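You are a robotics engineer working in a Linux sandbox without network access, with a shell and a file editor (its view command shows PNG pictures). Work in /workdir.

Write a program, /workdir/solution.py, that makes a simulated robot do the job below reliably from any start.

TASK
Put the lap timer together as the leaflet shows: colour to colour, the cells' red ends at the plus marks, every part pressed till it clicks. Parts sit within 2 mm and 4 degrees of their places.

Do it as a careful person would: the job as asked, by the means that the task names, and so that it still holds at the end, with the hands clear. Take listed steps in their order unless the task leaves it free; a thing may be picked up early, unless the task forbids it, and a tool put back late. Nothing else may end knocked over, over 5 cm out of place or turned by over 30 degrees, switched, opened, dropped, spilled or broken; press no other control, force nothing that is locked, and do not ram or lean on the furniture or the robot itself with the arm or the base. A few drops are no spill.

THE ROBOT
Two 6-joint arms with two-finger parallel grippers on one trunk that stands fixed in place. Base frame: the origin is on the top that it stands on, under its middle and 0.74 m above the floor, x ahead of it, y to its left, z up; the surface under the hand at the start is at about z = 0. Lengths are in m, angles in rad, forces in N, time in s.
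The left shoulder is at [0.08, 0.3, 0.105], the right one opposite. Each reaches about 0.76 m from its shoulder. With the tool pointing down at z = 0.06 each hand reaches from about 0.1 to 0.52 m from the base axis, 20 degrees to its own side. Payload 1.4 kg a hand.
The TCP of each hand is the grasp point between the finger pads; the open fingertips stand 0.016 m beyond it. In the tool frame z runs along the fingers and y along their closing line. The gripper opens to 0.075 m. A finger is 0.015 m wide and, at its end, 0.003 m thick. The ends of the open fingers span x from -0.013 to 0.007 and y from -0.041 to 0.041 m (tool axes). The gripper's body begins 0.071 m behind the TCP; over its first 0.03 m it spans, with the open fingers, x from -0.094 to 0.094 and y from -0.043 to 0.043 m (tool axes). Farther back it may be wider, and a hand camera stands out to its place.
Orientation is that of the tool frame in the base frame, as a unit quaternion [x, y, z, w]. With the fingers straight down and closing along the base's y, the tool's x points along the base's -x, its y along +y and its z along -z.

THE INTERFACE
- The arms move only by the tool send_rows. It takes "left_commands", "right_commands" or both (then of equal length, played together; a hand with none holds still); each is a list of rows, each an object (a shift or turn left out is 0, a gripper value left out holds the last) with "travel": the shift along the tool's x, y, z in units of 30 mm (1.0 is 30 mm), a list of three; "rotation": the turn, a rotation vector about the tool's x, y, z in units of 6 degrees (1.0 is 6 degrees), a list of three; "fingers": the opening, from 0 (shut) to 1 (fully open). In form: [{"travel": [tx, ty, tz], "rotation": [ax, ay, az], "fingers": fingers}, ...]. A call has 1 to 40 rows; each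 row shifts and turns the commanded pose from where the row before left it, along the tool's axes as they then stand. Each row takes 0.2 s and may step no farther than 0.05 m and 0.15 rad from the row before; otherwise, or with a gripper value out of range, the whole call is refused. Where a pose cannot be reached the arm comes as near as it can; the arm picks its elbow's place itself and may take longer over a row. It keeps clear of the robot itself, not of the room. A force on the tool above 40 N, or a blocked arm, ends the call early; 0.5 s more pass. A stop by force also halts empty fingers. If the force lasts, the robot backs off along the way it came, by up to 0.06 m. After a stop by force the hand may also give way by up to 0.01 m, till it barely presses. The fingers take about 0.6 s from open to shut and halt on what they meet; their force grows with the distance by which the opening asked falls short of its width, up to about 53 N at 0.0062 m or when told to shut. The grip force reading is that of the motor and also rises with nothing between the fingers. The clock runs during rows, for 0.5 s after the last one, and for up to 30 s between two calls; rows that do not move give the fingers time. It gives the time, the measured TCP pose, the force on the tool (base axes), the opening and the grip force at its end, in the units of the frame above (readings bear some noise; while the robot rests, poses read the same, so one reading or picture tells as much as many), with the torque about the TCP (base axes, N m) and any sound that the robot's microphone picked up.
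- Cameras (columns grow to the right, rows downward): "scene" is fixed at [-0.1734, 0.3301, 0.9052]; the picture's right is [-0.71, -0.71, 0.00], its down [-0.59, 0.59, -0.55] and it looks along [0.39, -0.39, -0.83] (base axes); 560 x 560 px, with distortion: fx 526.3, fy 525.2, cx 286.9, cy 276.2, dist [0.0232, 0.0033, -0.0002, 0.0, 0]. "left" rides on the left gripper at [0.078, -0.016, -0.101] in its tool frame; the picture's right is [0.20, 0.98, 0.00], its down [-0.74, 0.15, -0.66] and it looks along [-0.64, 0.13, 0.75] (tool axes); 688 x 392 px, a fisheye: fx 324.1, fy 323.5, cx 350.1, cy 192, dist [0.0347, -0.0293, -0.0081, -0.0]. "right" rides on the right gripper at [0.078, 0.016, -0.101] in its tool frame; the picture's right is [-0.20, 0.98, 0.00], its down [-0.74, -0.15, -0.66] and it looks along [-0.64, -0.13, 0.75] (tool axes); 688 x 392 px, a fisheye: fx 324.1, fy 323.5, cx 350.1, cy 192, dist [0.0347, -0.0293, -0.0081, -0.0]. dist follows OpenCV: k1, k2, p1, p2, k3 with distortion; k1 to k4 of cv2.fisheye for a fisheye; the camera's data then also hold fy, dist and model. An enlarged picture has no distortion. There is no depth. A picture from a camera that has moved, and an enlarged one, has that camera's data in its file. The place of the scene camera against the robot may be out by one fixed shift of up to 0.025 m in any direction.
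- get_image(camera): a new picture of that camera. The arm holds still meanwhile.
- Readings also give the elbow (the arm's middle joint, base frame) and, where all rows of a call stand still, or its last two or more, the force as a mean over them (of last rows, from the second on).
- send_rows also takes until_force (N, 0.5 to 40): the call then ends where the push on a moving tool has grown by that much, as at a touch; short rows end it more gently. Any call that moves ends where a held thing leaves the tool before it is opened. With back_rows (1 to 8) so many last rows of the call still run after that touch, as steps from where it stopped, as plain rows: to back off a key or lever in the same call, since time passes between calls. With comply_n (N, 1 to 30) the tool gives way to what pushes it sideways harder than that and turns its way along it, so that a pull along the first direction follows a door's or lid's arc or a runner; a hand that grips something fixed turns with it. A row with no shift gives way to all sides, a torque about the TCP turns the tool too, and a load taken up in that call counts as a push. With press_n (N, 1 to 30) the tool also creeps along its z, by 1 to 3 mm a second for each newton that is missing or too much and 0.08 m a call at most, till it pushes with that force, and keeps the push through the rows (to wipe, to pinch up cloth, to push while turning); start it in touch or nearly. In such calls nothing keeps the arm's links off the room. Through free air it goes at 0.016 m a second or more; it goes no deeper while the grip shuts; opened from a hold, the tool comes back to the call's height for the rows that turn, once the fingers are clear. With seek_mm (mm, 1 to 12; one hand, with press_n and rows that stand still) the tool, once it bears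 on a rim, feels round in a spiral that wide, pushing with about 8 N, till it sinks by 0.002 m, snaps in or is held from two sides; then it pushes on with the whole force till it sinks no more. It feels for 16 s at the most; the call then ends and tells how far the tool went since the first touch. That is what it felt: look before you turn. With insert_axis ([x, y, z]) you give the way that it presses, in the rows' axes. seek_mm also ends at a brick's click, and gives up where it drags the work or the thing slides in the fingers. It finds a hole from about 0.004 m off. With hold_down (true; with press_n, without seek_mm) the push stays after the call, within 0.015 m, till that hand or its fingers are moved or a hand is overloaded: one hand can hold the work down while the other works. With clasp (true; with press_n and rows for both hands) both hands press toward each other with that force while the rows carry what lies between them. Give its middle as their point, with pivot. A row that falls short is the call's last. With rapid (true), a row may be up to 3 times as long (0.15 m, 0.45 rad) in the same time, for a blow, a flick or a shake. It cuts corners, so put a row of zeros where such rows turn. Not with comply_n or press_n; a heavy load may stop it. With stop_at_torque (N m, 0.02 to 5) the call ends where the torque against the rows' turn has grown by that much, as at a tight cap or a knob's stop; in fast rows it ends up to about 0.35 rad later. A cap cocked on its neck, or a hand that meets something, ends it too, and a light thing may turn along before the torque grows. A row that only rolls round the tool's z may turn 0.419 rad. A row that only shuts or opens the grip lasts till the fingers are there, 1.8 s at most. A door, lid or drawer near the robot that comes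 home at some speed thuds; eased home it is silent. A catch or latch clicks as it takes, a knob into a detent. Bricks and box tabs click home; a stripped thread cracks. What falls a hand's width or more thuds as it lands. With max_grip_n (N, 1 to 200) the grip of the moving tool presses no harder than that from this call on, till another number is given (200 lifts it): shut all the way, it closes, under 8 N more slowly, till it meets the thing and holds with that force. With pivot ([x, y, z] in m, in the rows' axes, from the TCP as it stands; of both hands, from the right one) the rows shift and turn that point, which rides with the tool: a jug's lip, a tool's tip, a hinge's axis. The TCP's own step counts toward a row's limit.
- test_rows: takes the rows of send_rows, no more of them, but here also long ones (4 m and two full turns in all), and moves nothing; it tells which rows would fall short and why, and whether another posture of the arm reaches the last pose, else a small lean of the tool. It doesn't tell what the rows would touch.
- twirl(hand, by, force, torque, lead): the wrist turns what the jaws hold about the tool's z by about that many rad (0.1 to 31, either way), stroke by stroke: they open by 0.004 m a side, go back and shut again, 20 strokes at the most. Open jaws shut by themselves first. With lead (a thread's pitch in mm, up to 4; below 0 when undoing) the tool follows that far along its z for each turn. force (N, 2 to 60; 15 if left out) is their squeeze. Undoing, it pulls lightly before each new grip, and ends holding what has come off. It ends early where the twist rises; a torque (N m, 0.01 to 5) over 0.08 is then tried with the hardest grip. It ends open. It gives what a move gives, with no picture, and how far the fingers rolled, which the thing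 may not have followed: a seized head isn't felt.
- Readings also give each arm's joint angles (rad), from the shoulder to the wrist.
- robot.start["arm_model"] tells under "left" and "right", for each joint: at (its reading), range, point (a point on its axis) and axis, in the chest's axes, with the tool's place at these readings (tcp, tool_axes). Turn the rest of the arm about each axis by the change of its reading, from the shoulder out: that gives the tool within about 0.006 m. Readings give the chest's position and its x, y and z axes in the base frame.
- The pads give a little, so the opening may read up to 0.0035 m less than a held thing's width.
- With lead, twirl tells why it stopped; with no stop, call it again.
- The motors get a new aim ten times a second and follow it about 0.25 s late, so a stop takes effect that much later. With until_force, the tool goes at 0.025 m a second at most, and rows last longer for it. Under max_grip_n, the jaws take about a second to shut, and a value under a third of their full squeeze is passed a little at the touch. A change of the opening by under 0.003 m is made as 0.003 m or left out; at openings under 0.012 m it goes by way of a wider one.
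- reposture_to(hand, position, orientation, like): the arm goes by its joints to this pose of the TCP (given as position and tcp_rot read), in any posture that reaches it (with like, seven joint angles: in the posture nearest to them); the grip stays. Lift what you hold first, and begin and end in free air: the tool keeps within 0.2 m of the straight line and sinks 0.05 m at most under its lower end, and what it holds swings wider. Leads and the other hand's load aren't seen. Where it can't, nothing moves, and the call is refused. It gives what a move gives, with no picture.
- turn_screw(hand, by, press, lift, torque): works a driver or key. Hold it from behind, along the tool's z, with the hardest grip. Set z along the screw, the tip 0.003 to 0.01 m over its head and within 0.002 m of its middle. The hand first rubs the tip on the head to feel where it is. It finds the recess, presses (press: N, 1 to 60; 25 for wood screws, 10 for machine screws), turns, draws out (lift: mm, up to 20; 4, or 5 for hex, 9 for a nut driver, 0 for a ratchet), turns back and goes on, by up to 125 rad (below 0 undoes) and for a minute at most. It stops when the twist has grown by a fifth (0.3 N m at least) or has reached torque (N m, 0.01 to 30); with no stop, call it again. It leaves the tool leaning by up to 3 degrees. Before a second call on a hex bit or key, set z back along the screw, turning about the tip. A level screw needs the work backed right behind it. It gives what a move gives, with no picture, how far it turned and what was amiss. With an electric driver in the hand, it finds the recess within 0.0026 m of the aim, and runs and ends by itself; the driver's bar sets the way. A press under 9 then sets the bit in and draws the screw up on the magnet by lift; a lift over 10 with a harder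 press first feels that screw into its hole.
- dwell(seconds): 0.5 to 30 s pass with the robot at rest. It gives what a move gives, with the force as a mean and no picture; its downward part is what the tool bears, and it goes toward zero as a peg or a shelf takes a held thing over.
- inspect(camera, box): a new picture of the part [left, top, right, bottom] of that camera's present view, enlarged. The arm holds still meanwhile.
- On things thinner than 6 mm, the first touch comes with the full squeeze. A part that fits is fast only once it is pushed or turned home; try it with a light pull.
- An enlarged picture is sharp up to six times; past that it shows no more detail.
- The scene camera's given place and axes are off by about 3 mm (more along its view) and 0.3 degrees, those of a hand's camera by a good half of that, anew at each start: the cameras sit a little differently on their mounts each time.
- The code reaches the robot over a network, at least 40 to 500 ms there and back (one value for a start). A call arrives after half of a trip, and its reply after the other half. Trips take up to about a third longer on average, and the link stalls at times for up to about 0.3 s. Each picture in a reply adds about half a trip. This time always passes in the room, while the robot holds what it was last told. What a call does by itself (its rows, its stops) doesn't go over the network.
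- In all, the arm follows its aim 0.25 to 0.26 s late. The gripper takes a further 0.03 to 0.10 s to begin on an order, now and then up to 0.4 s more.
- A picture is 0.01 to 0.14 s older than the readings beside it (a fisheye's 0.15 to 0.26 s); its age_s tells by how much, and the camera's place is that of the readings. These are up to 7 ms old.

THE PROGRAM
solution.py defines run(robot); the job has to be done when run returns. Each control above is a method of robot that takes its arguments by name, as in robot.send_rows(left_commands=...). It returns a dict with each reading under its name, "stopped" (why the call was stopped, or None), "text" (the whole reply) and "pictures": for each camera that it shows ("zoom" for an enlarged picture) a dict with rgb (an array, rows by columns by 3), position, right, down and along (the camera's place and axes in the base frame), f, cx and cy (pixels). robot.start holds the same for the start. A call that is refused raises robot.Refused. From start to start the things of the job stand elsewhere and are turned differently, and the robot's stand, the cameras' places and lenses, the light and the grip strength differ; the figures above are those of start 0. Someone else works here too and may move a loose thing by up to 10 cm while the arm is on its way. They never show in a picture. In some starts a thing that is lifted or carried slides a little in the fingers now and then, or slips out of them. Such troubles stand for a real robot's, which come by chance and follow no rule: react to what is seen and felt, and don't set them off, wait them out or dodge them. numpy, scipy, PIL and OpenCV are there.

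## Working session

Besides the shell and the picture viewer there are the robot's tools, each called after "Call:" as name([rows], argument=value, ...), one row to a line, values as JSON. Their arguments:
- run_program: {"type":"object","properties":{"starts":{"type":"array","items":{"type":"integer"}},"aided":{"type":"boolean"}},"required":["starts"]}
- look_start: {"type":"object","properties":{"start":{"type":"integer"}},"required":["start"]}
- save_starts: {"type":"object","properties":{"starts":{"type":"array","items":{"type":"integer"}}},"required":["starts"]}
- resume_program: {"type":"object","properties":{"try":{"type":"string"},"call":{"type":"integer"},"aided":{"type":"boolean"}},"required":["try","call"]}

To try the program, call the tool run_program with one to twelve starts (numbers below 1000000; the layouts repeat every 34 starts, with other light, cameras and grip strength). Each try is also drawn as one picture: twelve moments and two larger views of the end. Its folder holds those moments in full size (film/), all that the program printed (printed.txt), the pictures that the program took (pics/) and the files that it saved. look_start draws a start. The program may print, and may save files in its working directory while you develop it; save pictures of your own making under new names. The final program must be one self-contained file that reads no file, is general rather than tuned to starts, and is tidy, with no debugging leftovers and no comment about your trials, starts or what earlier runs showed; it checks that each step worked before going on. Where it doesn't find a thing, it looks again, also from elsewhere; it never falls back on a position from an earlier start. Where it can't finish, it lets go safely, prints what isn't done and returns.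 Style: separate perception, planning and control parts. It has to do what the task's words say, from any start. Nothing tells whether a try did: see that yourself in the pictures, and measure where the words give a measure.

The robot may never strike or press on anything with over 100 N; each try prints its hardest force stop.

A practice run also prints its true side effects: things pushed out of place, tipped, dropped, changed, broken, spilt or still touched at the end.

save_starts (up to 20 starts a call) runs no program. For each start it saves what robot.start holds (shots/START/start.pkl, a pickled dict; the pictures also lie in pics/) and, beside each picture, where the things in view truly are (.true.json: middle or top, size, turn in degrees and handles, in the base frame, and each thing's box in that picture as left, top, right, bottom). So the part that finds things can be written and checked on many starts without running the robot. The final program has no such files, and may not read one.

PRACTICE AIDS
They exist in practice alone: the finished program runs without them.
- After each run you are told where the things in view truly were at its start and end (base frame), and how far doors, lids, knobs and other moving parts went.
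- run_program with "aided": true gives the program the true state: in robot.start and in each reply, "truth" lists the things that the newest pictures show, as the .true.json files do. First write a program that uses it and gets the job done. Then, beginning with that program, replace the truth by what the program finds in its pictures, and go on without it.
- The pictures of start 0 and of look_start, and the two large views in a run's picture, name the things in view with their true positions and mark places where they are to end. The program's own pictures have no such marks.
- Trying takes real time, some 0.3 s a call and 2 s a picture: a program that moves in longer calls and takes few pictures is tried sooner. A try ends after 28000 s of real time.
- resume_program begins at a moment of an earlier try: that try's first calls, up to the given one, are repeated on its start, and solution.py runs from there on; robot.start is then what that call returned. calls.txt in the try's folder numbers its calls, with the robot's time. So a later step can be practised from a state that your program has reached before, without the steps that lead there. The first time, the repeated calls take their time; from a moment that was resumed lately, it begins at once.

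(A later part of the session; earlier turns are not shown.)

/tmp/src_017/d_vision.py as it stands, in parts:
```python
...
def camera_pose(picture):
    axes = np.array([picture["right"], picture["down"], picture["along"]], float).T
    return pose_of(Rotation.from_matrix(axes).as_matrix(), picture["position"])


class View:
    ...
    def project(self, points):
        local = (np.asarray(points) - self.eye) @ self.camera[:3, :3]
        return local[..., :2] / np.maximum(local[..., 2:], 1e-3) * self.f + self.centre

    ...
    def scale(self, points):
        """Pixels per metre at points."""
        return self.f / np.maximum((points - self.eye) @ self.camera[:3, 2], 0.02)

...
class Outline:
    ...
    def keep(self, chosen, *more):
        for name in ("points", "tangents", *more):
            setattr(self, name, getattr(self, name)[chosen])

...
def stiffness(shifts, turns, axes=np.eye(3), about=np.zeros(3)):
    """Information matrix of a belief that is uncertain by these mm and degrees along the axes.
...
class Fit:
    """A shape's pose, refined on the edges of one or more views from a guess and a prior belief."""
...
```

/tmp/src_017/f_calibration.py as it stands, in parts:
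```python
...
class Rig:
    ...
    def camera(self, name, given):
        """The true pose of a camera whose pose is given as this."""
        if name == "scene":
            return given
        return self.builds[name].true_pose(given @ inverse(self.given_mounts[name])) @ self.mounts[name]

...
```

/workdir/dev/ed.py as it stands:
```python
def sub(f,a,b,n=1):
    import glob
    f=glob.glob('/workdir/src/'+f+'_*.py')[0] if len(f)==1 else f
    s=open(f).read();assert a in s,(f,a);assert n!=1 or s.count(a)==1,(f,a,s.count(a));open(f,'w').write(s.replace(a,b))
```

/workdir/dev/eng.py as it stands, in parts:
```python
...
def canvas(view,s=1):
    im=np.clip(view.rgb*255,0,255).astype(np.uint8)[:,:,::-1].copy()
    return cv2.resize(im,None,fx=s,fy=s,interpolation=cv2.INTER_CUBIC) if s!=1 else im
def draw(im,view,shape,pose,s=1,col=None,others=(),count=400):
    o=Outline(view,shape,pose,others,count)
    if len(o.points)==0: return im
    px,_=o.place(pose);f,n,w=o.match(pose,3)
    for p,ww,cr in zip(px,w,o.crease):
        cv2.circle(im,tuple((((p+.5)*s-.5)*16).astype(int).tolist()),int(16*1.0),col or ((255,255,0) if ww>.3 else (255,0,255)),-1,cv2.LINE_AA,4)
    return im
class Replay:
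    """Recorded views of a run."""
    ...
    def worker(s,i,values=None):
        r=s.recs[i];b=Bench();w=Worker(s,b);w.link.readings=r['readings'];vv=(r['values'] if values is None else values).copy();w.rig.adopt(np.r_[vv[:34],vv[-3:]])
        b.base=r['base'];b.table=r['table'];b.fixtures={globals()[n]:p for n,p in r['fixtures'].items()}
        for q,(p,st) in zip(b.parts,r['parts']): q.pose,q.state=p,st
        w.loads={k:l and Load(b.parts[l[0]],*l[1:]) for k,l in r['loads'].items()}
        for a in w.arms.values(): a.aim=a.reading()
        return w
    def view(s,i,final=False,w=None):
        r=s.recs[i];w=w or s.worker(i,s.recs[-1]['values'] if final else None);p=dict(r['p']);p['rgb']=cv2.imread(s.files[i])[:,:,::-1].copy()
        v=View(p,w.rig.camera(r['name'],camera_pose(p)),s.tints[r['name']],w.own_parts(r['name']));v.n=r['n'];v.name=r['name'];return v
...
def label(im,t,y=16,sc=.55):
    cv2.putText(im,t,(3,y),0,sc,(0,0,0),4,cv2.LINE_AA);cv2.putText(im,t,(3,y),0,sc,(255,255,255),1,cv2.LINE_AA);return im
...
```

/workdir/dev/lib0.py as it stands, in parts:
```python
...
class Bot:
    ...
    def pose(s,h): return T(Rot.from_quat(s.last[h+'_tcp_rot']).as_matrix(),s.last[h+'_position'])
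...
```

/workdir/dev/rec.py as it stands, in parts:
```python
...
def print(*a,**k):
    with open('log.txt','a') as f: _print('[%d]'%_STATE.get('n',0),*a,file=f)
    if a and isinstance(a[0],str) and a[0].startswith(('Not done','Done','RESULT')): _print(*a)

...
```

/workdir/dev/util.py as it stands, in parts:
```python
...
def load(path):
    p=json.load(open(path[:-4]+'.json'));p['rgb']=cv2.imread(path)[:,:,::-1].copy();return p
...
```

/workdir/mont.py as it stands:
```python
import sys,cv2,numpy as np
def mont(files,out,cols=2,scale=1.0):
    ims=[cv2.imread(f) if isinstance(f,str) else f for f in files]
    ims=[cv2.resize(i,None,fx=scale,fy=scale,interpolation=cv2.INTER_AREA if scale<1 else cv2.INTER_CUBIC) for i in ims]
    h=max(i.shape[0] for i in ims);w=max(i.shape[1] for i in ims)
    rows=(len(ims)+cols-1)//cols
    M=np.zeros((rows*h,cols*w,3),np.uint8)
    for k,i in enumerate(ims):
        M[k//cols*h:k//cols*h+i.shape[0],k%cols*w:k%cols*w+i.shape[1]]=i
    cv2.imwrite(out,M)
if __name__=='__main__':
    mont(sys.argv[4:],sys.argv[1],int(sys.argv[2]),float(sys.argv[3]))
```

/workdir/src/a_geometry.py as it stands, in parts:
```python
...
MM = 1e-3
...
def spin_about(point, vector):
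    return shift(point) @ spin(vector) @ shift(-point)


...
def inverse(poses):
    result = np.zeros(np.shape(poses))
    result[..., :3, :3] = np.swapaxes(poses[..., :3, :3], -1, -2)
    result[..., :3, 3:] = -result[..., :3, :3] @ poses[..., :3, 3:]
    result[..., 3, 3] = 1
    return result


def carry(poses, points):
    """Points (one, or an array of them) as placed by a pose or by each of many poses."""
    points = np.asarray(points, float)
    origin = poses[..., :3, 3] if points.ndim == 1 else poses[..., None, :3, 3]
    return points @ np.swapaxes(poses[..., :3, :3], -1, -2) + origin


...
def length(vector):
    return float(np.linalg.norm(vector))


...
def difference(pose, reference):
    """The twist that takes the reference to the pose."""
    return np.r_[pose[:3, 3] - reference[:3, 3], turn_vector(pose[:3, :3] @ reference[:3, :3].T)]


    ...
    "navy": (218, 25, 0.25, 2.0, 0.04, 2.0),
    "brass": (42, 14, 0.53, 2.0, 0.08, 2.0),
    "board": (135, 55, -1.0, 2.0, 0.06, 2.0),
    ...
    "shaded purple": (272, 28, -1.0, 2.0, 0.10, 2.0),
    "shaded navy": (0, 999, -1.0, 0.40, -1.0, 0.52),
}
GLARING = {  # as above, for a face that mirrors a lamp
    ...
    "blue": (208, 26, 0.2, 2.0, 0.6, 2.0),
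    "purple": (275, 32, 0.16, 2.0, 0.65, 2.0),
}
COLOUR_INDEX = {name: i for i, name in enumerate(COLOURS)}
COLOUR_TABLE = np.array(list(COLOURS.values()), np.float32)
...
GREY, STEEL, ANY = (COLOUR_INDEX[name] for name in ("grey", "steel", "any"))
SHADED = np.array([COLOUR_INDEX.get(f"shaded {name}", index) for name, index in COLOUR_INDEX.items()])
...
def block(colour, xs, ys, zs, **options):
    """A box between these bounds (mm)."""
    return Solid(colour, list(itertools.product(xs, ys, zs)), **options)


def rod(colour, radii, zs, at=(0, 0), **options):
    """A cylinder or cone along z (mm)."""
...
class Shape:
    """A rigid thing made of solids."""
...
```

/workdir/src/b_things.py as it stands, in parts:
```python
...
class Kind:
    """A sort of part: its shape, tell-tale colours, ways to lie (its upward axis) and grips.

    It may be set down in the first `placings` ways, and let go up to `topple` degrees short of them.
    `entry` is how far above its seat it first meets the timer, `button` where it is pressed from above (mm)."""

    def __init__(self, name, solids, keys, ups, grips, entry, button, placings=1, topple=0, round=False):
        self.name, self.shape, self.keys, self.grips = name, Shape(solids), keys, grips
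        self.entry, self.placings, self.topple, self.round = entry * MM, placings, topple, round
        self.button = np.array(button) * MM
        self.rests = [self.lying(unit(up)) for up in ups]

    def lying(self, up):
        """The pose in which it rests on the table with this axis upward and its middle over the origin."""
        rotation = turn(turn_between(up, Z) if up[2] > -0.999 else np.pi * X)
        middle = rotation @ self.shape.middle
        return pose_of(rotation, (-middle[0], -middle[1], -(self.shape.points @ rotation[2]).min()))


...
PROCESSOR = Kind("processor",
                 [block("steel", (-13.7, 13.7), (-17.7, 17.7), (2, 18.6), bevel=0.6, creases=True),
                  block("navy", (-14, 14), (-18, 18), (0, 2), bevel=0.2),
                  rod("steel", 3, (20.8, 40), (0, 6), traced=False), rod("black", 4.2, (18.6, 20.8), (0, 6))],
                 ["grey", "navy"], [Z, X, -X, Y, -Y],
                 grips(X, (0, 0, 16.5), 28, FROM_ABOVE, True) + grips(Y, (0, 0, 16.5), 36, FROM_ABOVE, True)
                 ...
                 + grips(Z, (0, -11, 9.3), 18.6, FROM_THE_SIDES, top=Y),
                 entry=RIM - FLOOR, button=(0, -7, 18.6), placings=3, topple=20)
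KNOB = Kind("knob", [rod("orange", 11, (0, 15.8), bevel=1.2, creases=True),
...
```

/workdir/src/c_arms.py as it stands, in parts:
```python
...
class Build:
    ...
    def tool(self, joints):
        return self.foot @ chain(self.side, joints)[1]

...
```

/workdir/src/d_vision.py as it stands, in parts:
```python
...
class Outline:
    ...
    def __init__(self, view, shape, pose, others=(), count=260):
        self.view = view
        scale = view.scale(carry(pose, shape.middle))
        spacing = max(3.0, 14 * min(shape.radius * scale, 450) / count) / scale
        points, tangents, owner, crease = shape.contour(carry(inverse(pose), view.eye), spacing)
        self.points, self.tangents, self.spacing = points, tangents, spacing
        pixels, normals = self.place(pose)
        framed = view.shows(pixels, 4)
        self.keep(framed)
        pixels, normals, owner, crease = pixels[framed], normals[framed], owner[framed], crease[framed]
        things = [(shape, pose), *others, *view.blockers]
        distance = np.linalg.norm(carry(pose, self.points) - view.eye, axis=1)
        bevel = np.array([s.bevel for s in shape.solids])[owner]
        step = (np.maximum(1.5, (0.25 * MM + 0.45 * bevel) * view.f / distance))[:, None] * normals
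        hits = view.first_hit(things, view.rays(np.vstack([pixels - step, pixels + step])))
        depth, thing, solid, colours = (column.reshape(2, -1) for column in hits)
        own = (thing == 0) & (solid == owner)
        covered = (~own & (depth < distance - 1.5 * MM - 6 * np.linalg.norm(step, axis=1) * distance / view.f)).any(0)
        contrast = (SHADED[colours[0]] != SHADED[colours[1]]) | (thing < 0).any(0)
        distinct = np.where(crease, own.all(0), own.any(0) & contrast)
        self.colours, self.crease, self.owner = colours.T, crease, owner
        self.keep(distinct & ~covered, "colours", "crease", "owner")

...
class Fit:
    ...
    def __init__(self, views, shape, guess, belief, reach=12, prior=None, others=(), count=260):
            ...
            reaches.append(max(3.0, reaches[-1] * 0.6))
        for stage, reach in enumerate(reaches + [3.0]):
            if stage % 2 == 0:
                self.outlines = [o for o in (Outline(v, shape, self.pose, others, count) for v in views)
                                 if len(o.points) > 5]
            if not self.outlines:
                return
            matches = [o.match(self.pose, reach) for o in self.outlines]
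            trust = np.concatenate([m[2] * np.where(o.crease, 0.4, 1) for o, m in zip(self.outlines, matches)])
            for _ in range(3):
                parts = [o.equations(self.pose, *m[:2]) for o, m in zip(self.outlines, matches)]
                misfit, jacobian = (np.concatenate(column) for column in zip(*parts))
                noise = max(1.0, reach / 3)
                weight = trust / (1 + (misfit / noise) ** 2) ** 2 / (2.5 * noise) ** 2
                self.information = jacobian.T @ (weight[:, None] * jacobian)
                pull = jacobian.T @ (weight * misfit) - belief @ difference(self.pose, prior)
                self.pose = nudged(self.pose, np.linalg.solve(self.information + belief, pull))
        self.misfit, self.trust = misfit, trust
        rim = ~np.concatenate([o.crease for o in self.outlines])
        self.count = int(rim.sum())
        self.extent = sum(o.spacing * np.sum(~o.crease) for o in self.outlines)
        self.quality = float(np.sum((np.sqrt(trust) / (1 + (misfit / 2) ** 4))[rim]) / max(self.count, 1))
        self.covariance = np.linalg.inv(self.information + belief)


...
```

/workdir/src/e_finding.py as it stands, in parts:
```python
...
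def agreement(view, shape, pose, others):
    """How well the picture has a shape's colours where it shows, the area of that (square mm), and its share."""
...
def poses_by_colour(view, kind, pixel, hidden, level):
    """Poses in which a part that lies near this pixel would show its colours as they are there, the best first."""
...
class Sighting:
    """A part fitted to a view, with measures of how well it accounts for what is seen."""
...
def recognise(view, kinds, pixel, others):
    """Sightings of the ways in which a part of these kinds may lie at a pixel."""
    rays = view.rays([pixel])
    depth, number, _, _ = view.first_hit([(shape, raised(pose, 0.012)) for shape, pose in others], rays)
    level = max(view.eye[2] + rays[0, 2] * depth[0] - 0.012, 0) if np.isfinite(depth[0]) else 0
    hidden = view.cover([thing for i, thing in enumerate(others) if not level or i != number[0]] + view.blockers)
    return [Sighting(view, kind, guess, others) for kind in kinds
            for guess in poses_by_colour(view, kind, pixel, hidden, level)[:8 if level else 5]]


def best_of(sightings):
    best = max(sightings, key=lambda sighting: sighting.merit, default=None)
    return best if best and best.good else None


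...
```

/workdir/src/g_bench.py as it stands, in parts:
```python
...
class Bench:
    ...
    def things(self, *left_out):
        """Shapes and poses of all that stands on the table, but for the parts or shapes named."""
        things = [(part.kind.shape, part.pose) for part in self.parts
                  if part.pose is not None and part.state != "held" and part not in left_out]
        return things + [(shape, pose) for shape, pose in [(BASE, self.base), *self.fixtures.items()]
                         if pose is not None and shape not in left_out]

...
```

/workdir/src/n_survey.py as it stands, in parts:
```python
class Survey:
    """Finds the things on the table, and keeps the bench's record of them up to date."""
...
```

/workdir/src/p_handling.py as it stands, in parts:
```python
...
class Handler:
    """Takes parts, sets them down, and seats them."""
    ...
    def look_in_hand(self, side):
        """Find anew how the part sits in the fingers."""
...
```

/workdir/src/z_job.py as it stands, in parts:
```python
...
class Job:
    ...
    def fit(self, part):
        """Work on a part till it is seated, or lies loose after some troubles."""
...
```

```bash
cd /workdir && cat > dev/pd.py <<'E'
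# collect processor views
exec(open('/workdir/dev/eng.py').read())
out=[]
for d in sorted(glob.glob('/workdir/runs/01[5-9]_*')+glob.glob('/workdir/runs/02[02-9]_*')):
    try: R=Replay(d)
    except Exception as e: print(d,e);continue
    if len(R.files)!=len(R.recs) or len(R.recs[0]['values'])!=37: print('skip',d,len(R.files),len(R.recs),len(R.recs[0]['values']));continue
    last=None;got=[]
    for i,r in enumerate(R.recs):
        p,st=r['parts'][6];held=[s for s,l in r['loads'].items() if l and l[0]==6]
        if r['name']=='scene' or (held and held[0]!=r['name']): continue
        if p is None:
            p=next((q['parts'][6][0] for q in R.recs[i:i+30] if q['parts'][6][0] is not None),None)
            if p is None: continue
        w=R.worker(i)
        if held: p=w.arms[held[0]].tool()@w.loads[held[0]].in_hand
        cam=w.rig.camera(r['name'],camera_pose(r['p']));loc=carry(inverse(cam),carry(p,PROCESSOR.shape.middle));px=loc[:2]/loc[2]*r['p']['f']
        if loc[2]>0 and abs(px).max()<r['p']['cx']-40 and r['p']['f']/loc[2]>1100: got.append((d,i,r['n'],p,bool(held),st,r['p']['f']/loc[2]/1e3))
    print(d,len(got),sum(g[4] for g in got),[g[2] for g in got if g[6]>2.5]);out+=got
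pickle.dump(out,open('/workdir/v/pd.pkl','wb'))
E
python dev/pd.py
```

```text
skip /workdir/runs/015_start1 59 59 43
skip /workdir/runs/015_start7 67 67 43
/workdir/runs/016_start1 6 0 []
/workdir/runs/016_start11 2 0 []
/workdir/runs/016_start7 6 0 [106]
/workdir/runs/016_start9 6 0 []
/workdir/runs/017_start1 8 0 []
/workdir/runs/017_start11 5 0 []
/workdir/runs/017_start7 6 0 []
/workdir/runs/017_start9 6 0 []
/workdir/runs/018_start7 2 0 [380]
/workdir/runs/019_start7 54 8 [382, 412, 420, 428, 436, 439, 440, 452, 460, 463, 464, 470, 531, 608]
/workdir/runs/020_start0 0 0 []
/workdir/runs/020_start32 45 4 [520, 548, 578, 676, 684, 692, 695, 696, 772, 773, 775, 789, 839, 840, 842, 855, 860, 861, 867]
/workdir/runs/020_start7 24 6 [308, 382, 390, 398, 402, 410, 418, 426, 429, 430, 432, 499]
/workdir/runs/020_start8 6 0 []
```

```bash
cd /workdir && cat > dev/pv.py <<'E'
# recognise the processor in the collected views: pv.py held|loose from to
exec(open('/workdir/dev/eng.py').read())
D=pickle.load(open('/workdir/v/pd.pkl','rb'));held=sys.argv[1]=='held';D=[g for g in D if g[4]==held and g[5]!='seated'];print(len(D));D=D[eval('slice(%s)'%sys.argv[2])];RS={};ims=[];N=int(sys.argv[3]) if len(sys.argv)>3 else 200
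for d,i,n,p,_,st,sc in D:
    R=RS.setdefault(d,None) or Replay(d);RS[d]=R;[R.view(j) for j in range(max(0,i-3),i)];w=R.worker(i);v=R.view(i,w=w);part=w.bench.parts[6];others=w.bench.things(part);mid=carry(p,PROCESSOR.shape.middle)
    if held:
        import types;w.view=lambda *a:v;h=Handler(w,Survey(w));old=w.loads[v.name].in_hand;print(d[-10:],n,end='');h.look_in_hand(v.name);best=types.SimpleNamespace(pose=w.arms[v.name].tool()@w.loads[v.name].in_hand);t='%d %s'%(n,w.loads[v.name].sure)
    else:
        if agreement(v,PROCESSOR.shape,p,others)[2]<.6: continue
        ss=sorted(recognise(v,[PROCESSOR],v.project(mid),others),key=lambda s:-s.merit);best=ss[0] if ss else None
        other=next((s for s in ss if length(difference(s.pose,best.pose)[3:])>.5),None)
        t='%d %s'%(n,'none' if not best else '%d/%d q%.2f f%.2f'%(best.merit,other.merit if other else 0,best.fit.quality,best.fill))
    r=int(36*MM*v.scale(mid));c=v.project(mid).astype(int);s=N/(2*r);im=canvas(v,s)
    if best: draw(im,v,PROCESSOR.shape,best.pose,s,count=200)
    im=cv2.getRectSubPix(im,(N,N),tuple((c*s).tolist()));label(im,t,12,.42)
    if not held and not(best and best.good): cv2.rectangle(im,(0,0),(N-1,N-1),(0,0,255),3)
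    ims.append(im)
n=1800//N;ims+=[ims[0]*0]*(-len(ims)%n);cv2.imwrite('/workdir/v/a.png',np.vstack([np.hstack(ims[k:k+n]) for k in range(0,len(ims),n)]))
E
python - <<'E'
exec(open('/workdir/dev/ed.py').read())
sub('d','''        self.colours, self.crease, self.owner = colours.T, crease, owner
        self.keep(distinct & ~covered, "colours", "crease", "owner")''','''        mirrors_table = (own & (colours == ANY)).any(0) & ~crease
        self.colours, self.crease = colours.T, crease
        self.faint = np.where(shape.colours[owner] == STEEL, mirrors_table, crease)
        self.keep(distinct & ~covered, "colours", "crease", "faint")''')
sub('d','np.where(o.crease, 0.4, 1)','np.where(o.faint, 0.4, 1)')
sub('d','''        rim = ~np.concatenate([o.crease for o in self.outlines])
        self.count = int(rim.sum())
        self.extent = sum(o.spacing * np.sum(~o.crease) for o in self.outlines)
        self.quality = float(np.sum((np.sqrt(trust) / (1 + (misfit / 2) ** 4))[rim]) / max(self.count, 1))''','''        plain = ~np.concatenate([o.faint for o in self.outlines])
        self.count = int(plain.sum())
        self.extent = sum(o.spacing * np.sum(~o.faint) for o in self.outlines)
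        self.quality = float(np.sum((np.sqrt(trust) / (1 + (misfit / 2) ** 4))[plain]) / max(self.count, 1))''')
sub('d','''        self.misfit, self.trust = misfit, trust\n''','')
sub('b','''rod("steel", 3, (20.8, 40), (0, 6), traced=False)''','''rod("any", 3, (20.8, 40), (0, 6), bevel=1)''')
E
time python dev/pv.py loose 0,200,2
```

```text
101
real	0m59.311s
user	0m53.062s
sys	0m0.984s
```

View /workdir/v/a.png

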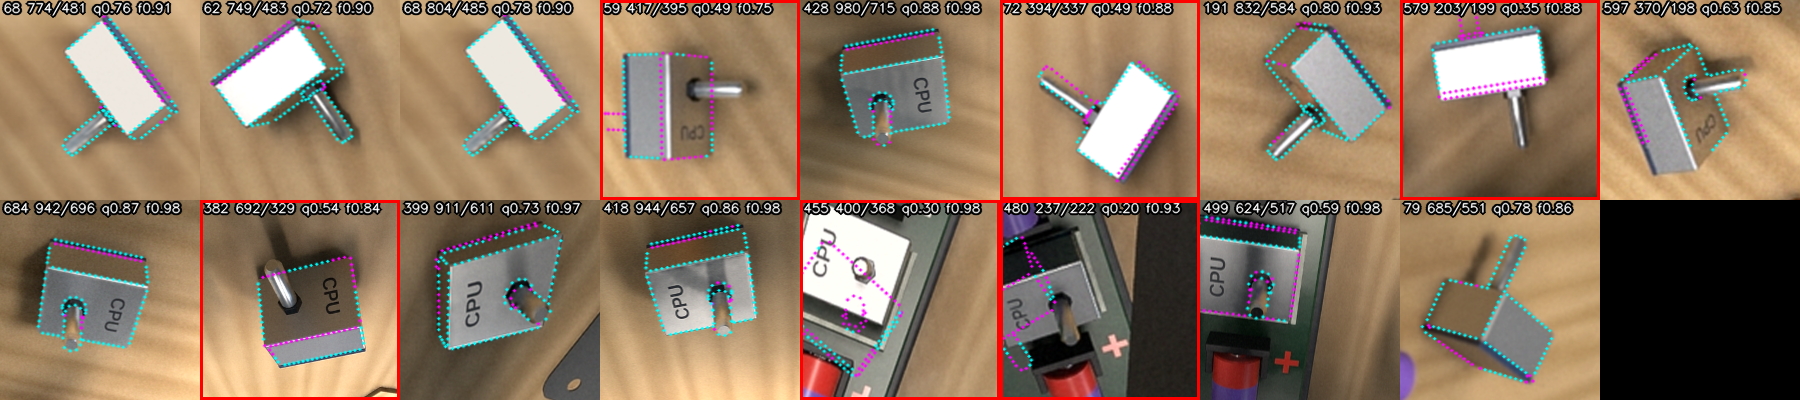

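```bash
cd /workdir && python - <<'E'
exec(open('/workdir/dev/ed.py').read())
sub('b','''    `entry` is how far above its seat it first meets the timer, `button` where it is pressed from above (mm)."""

    def __init__(self, name, solids, keys, ups, grips, entry, button, placings=1, topple=0, round=False):
''','''    `entry` is how far above its seat it first meets the timer, `button` where it is pressed from above (mm).
    `twins` are the poses, in its own axes, that it is easily mistaken for."""

    def __init__(self, name, solids, keys, ups, grips, entry, button, placings=1, topple=0, round=False, twins=()):
''')
sub('b','''        self.button = np.array(button) * MM
''','''        self.button, self.twins = np.array(button) * MM, twins
''')
sub('b','''button=(0, -7, 18.6), placings=3, topple=20)''','''button=(0, -7, 18.6), placings=3, topple=20,
                 twins=[spin_about(9.3 * MM * Z, np.pi * axis) for axis in (0 * X, X, Y, Z)])''')
sub('e','''    return [Sighting(view, kind, guess, others) for kind in kinds
            for guess in poses_by_colour(view, kind, pixel, hidden, level)[:8 if level else 5]]
''','''    sightings = [Sighting(view, kind, guess, others) for kind in kinds
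                 for guess in poses_by_colour(view, kind, pixel, hidden, level)[:8 if level else 5]]
    for first in sorted(sightings, key=lambda sighting: -sighting.merit)[:2]:
        sightings += [Sighting(view, first.kind, first.pose @ twin, others) for twin in first.kind.twins]
    return sightings
''')
E
sed -i 's/others)\[2\]<.6: continue/others)[2]<.5: continue/' dev/pv.py; time python dev/pv.py loose 0,200
```

```text
101
real	2m27.152s
user	2m15.827s
sys	0m1.386s
```

View /workdir/v/a.png

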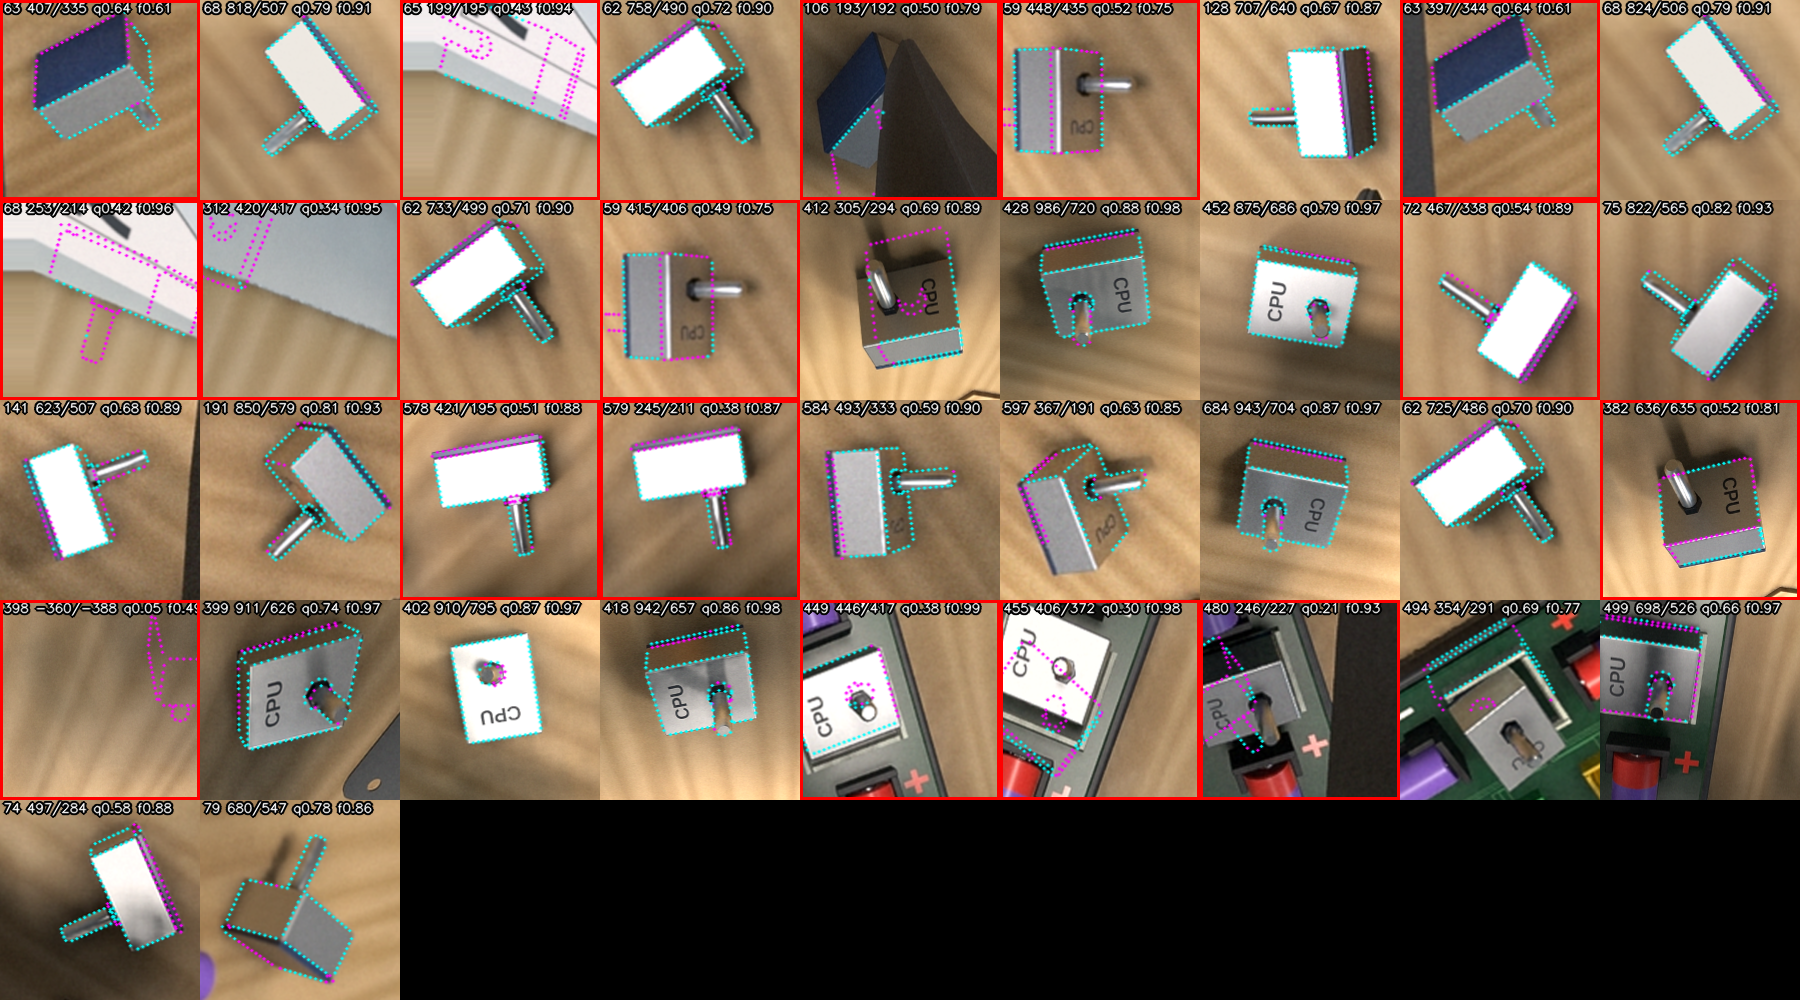

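```bash
cd /workdir && python - <<'E'
exec(open('/workdir/dev/ed.py').read())
sub('a','''    "shaded navy": (0, 999, -1.0, 0.40, -1.0, 0.52),\n''','')
sub('a','''    "brass": (42''','''    "slate": (0, 999, -1.0, 0.36, -1.0, 0.45),\n    "brass": (42''')
sub('a','''    "purple": (275, 32, 0.16, 2.0, 0.65, 2.0),\n''','''    "purple": (275, 32, 0.16, 2.0, 0.65, 2.0),\n    "slate": (245, 50, 0.06, 2.0, 0.04, 2.0),\n''')
sub('b','block("navy",','block("slate",')
sub('d','''!= SHADED[colours[1]]) | (thing < 0).any(0)''','''!= SHADED[colours[1]]) | (colours == ANY).any(0)''')
s=open('/workdir/dev/pv.py').read()
s=s.replace("D=D[eval('slice(%s)'%sys.argv[2])]","D=[g for g in D if g[2] in eval(sys.argv[2])]").replace("        other=next(","        if N>250: print(n,[(round(s.merit),round(s.fit.quality,2),round(s.fit.extent*1e3),round(s.fill,2),s.pose[:3,2].round(1).tolist()) for s in ss[:5]])\n        other=next(")
open('/workdir/dev/pv.py','w').write(s)
E
time python dev/pv.py loose 63,59,412,382,578,579,72,449,494,499,597,106 360
```

```text
101
63 [(1211, 0.95, 195, np.float32(0.99), [1.0, -0.0, 0.0]), (1207, 0.94, 197, np.float32(0.99), [1.0, -0.0, 0.0]), (1206, 0.94, 197, np.float32(0.99), [1.0, -0.0, 0.0]), (1200, 0.94, 197, np.float32(0.99), [1.0, -0.0, 0.0]), (1138, 0.88, 199, np.float32(0.99), [1.0, -0.0, 0.0])]
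106 [(798, 0.94, 118, np.float32(1.0), [0.2, -1.0, 0.0]), (797, 0.94, 118, np.float32(1.0), [0.2, -1.0, 0.0]), (794, 0.94, 118, np.float32(1.0), [0.2, -1.0, 0.0]), (793, 0.94, 118, np.float32(1.0), [0.2, -1.0, 0.0]), (769, 0.9, 118, np.float32(1.0), [0.2, -1.0, 0.0])]
59 [(726, 0.77, 206, np.float32(0.99), [-0.8, 0.6, -0.0]), (709, 0.76, 206, np.float32(0.99), [-0.7, 0.7, -0.0]), (663, 0.72, 203, np.float32(0.99), [-0.8, 0.6, -0.0]), (659, 0.72, 208, np.float32(0.99), [-0.8, 0.7, -0.0]), (566, 0.65, 204, np.float32(0.96), [-0.8, 0.6, -0.1])]
63 [(1182, 0.93, 188, np.float32(1.0), [1.0, -0.0, 0.0]), (1151, 0.91, 186, np.float32(0.99), [1.0, -0.0, 0.0]), (1150, 0.91, 188, np.float32(1.0), [1.0, -0.0, 0.0]), (1139, 0.93, 174, np.float32(0.99), [1.0, -0.0, 0.0]), (1129, 0.92, 176, np.float32(0.99), [1.0, -0.0, 0.0])]
59 [(744, 0.79, 207, np.float32(0.97), [-0.8, 0.6, -0.1]), (738, 0.78, 206, np.float32(0.98), [-0.8, 0.6, -0.0]), (707, 0.75, 204, np.float32(0.99), [-0.8, 0.6, -0.1]), (706, 0.75, 208, np.float32(0.99), [-0.8, 0.6, -0.0]), (573, 0.67, 207, np.float32(0.93), [-0.8, 0.6, -0.1])]
412 [(652, 0.88, 186, np.float32(0.96), [0.2, -1.0, 0.0]), (649, 0.88, 186, np.float32(0.96), [0.2, -1.0, 0.0]), (649, 0.88, 186, np.float32(0.96), [0.2, -1.0, 0.0]), (588, 0.83, 183, np.float32(0.97), [0.2, -1.0, 0.0]), (501, 0.75, 186, np.float32(0.93), [0.2, -1.0, 0.0])]
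72 [(867, 0.8, 217, np.float32(0.97), [-0.8, 0.6, -0.0]), (866, 0.8, 217, np.float32(0.97), [-0.8, 0.6, -0.0]), (851, 0.78, 219, np.float32(0.97), [-0.8, 0.6, -0.0]), (848, 0.78, 219, np.float32(0.97), [-0.8, 0.6, -0.0]), (731, 0.67, 234, np.float32(0.97), [-0.8, 0.6, 0.0])]
578 [(846, 0.78, 217, np.float32(0.98), [-0.8, 0.6, -0.0]), (840, 0.78, 217, np.float32(0.98), [-0.8, 0.6, -0.0]), (837, 0.78, 216, np.float32(0.98), [-0.8, 0.6, -0.0]), (837, 0.77, 216, np.float32(0.98), [-0.8, 0.6, -0.0]), (651, 0.63, 217, np.float32(0.97), [-0.8, 0.6, 0.0])]
579 [(815, 0.78, 218, np.float32(0.93), [-0.8, 0.6, -0.0]), (779, 0.76, 215, np.float32(0.93), [-0.8, 0.6, -0.0]), (604, 0.62, 216, np.float32(0.93), [-0.8, 0.6, -0.0]), (582, 0.6, 218, np.float32(0.93), [-0.8, 0.6, -0.0]), (577, 0.6, 218, np.float32(0.93), [-0.8, 0.6, 0.0])]
597 [(561, 0.76, 185, np.float32(0.93), [-0.8, 0.6, -0.0]), (545, 0.74, 192, np.float32(0.93), [-0.8, 0.6, -0.0]), (540, 0.73, 190, np.float32(0.93), [-0.8, 0.6, -0.0]), (504, 0.7, 189, np.float32(0.94), [-0.8, 0.6, -0.0]), (408, 0.63, 197, np.float32(0.88), [-0.8, 0.6, -0.0])]
382 [(658, 0.9, 183, np.float32(0.95), [0.2, -1.0, 0.0]), (653, 0.9, 181, np.float32(0.95), [0.2, -1.0, 0.0]), (650, 0.89, 181, np.float32(0.95), [0.2, -1.0, 0.0]), (552, 0.8, 183, np.float32(0.96), [0.2, -1.0, 0.0]), (511, 0.74, 199, np.float32(0.92), [0.2, -1.0, 0.0])]
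449 [(263, 0.2, 160, np.float32(0.98), [-0.0, -0.0, 1.0]), (255, 0.21, 164, np.float32(0.98), [0.0, 0.0, 1.0]), (255, 0.2, 165, np.float32(0.98), [0.0, 0.0, 1.0]), (246, 0.19, 160, np.float32(0.98), [0.0, -0.0, 1.0]), (243, 0.18, 161, np.float32(0.98), [0.0, -0.0, 1.0])]
494 [(418, 0.75, 123, np.float32(0.8), [0.1, 0.0, 1.0]), (410, 0.73, 127, np.float32(0.8), [0.1, 0.0, 1.0]), (408, 0.73, 125, np.float32(0.8), [0.1, 0.0, 1.0]), (406, 0.72, 128, np.float32(0.8), [0.1, 0.0, 1.0]), (391, 0.8, 98, np.float32(0.83), [0.0, 0.0, 1.0])]
499 [(724, 0.67, 204, np.float32(0.99), [0.0, 0.2, 1.0]), (689, 0.64, 204, np.float32(0.99), [0.0, 0.2, 1.0]), (606, 0.52, 201, np.float32(0.97), [0.0, 1.0, -0.0]), (601, 0.51, 201, np.float32(0.97), [0.0, 1.0, -0.0]), (581, 0.5, 199, np.float32(0.97), [-0.0, 1.0, -0.0])]
real	0m40.389s
user	0m39.484s
sys	0m0.399s
```

View /workdir/v/a.png

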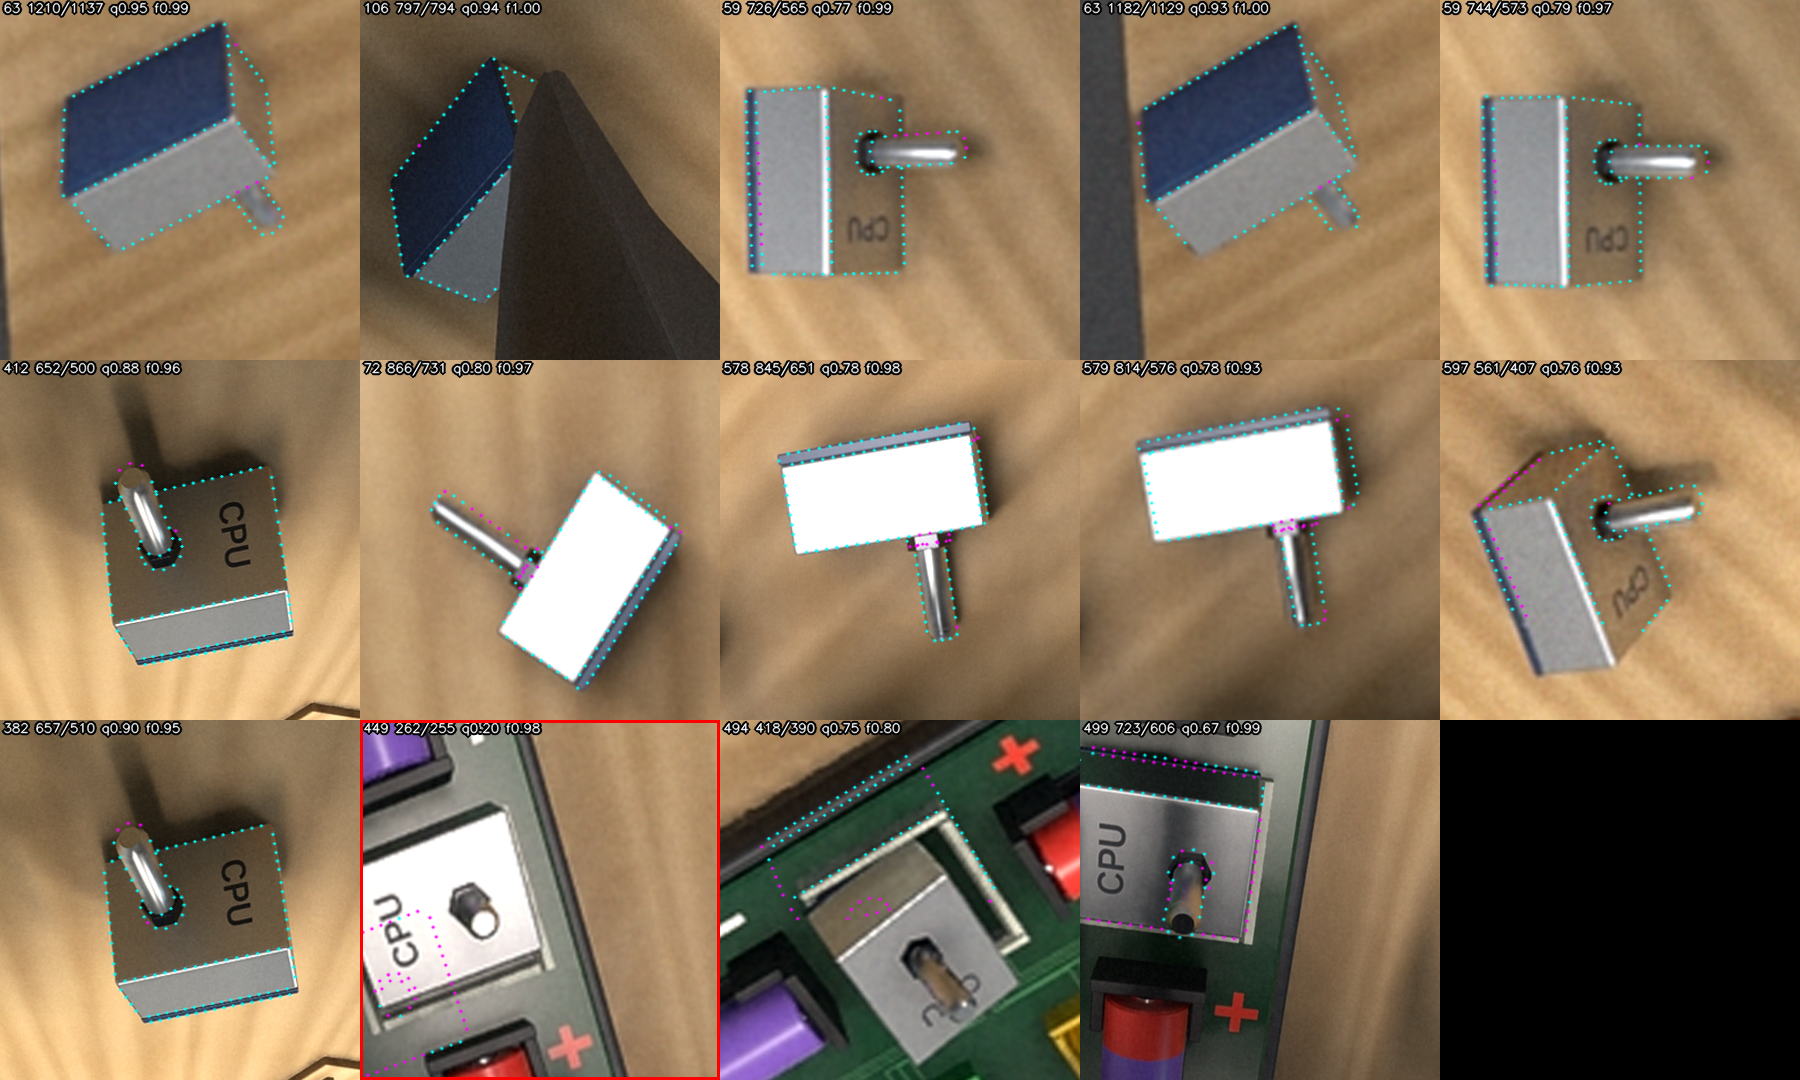

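```bash
cd /workdir && time python dev/pv.py held "range(999)" 300
```

```text
18
019_start7 420   in hand 232 q0.63 f0.95 [ 1.3 -0.5 -1.3  0.4  0.2  0. ]
019_start7 436   in hand 798 q0.83 f0.98 [ 1.3 -0.  -0.5 -0.1  1.5 -0.4]
019_start7 439   in hand 627 q0.74 f0.85 [ 0.4 -0.2 -0.9 -0.1 -0.3 -0.2]
019_start7 440   in hand 514 q0.65 f0.83 [ 4.8 -0.1 -4.1  0.1 10.5 -0.5]
019_start7 460   in hand 775 q0.76 f0.98 [-0.1  1.2 -4.3 -0.3 -1.  -0.2]
019_start7 463   in hand 730 q0.69 f0.98 [-0.3 -0.8 -0.9 -0.1 -0.   0.2]
019_start7 464   in hand 819 q0.79 f0.98 [ 1.4 -1.  -1.   0.5  1.8  0.3]
019_start7 470   in hand 683 q0.66 f0.98 [ 1.1 -0.2  1.3  0.1  4.2  0. ]
20_start32 676   in hand 149 q0.34 f0.85 [-12.3  -1.   -1.8   0.1 -57.7  -0.2]
20_start32 692   in hand 760 q0.81 f0.97 [ 0.2 -0.5 -2.7  0.6  0.1 -0.1]
20_start32 695   in hand 672 q0.73 f0.98 [-0.4 -0.5 -0.4  0.3  0.1  0.4]
20_start32 696   in hand 768 q0.80 f0.99 [-0.6  0.1  0.9  0.1 -2.  -0. ]
020_start7 390   in hand 233 q0.62 f0.95 [ 1.  -0.5 -1.5  0.5 -0.1  0. ]
020_start7 410   in hand 735 q0.67 f0.97 [ 2.1 -0.3 -0.9 -0.5  4.8  0.3]
020_start7 426   in hand 722 q0.76 f0.97 [ 0.4 -0.1 -0.7 -0.1  1.9  0.2]
020_start7 429   in hand 606 q0.70 f0.91 [ 1.2 -0.1 -1.4 -0.1  2.4 -0.4]
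020_start7 430   in hand 511 q0.64 f0.85 [ 0.2 -0.7 -0.4 -0.   0.1 -0.3]
020_start7 432   in hand 510 q0.60 f0.91 [ 1.2 -0.3 -1.  -0.   1.1 -0.6]
real	0m23.351s
user	0m20.963s
sys	0m0.557s
```

View /workdir/v/a.png

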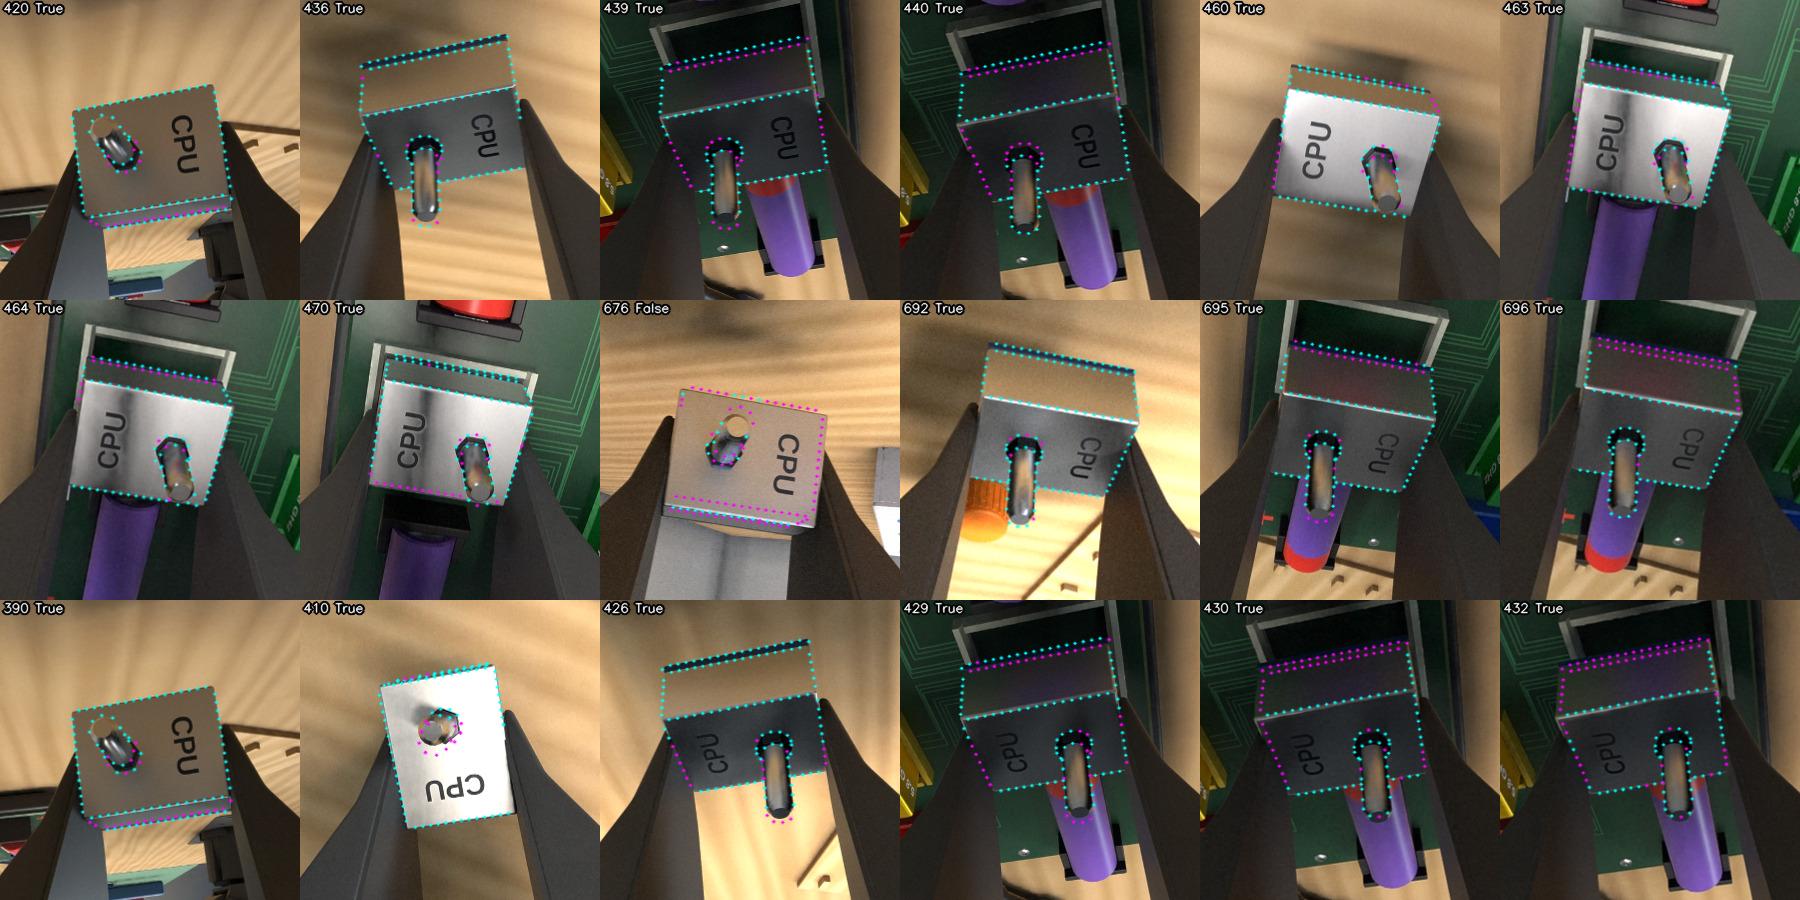

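```bash
cd /workdir && cat > dev/pc.py <<'E'
exec(open('/workdir/dev/eng.py').read())
D=pickle.load(open('/workdir/v/pd.pkl','rb'));V=[];RS={}
for d,i,n,p,held,st,sc in D:
    if n not in(420,436,460,692,410,426,464,695,412,428,452,684,418,402,578) or sc<2.5: continue
    R=RS.setdefault(d,None) or Replay(d);RS[d]=R;[R.view(j) for j in range(max(0,i-3),i)];w=R.worker(i);v=R.view(i,w=w)
    if not held: p=best_of(recognise(v,[PROCESSOR],v.project(carry(p,PROCESSOR.shape.middle)),[])).pose
    V.append((v,Fit([v],PROCESSOR.shape,p,stiffness(3,3),16).pose,n,p,held))
P=dict(hx=13.7,hy=17.7,top=18.6,bev=.6,nb=2,sr=3,st=40,sb=1,sy=6,nr=4.2,nt=20.8)
def shape(P):
    g=type('g',(),P)
    return Shape([block("steel",(-g.hx,g.hx),(-g.hy,g.hy),(g.nb,g.top),bevel=g.bev,creases=True),block("slate",(-14,14),(-18,18),(0,g.nb),bevel=.2),rod("any",g.sr,(g.nt,g.st),(0,g.sy),bevel=g.sb),rod("black",g.nr,(g.top,g.nt),(0,g.sy))])
def score(P):
    s=shape(P);return np.mean([Fit([v],s,p,stiffness(3,3),5).quality for v,p,*_ in V])
best=score(P);print(len(V),best)
for step in(.6,.3,.3):
    for k in P:
        for d in(step,-step):
            while True:
                Q=dict(P);Q[k]=round(Q[k]+d,2)
                if Q[k]<0: break
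                s=score(Q)
                if s>best+.002: P,best=Q,s
                else: break
    print(P,best,flush=True)
E
time python dev/pc.py
```

```text
15 0.7917663547482318
{'hx': 13.7, 'hy': 17.7, 'top': 19.2, 'bev': 1.2, 'nb': 1.4, 'sr': 3, 'st': 39.4, 'sb': 1.6, 'sy': 6, 'nr': 3.6, 'nt': 20.8} 0.8345555997846551
{'hx': 13.7, 'hy': 17.7, 'top': 18.9, 'bev': 0.9, 'nb': 1.4, 'sr': 3, 'st': 39.4, 'sb': 1.6, 'sy': 6, 'nr': 3.9, 'nt': 20.8} 0.8499172274570964
{'hx': 13.7, 'hy': 17.7, 'top': 18.9, 'bev': 0.9, 'nb': 1.4, 'sr': 3, 'st': 39.4, 'sb': 1.6, 'sy': 6, 'nr': 3.9, 'nt': 20.8} 0.8499172274570964
real	1m8.962s
user	1m6.185s
sys	0m0.780s
```

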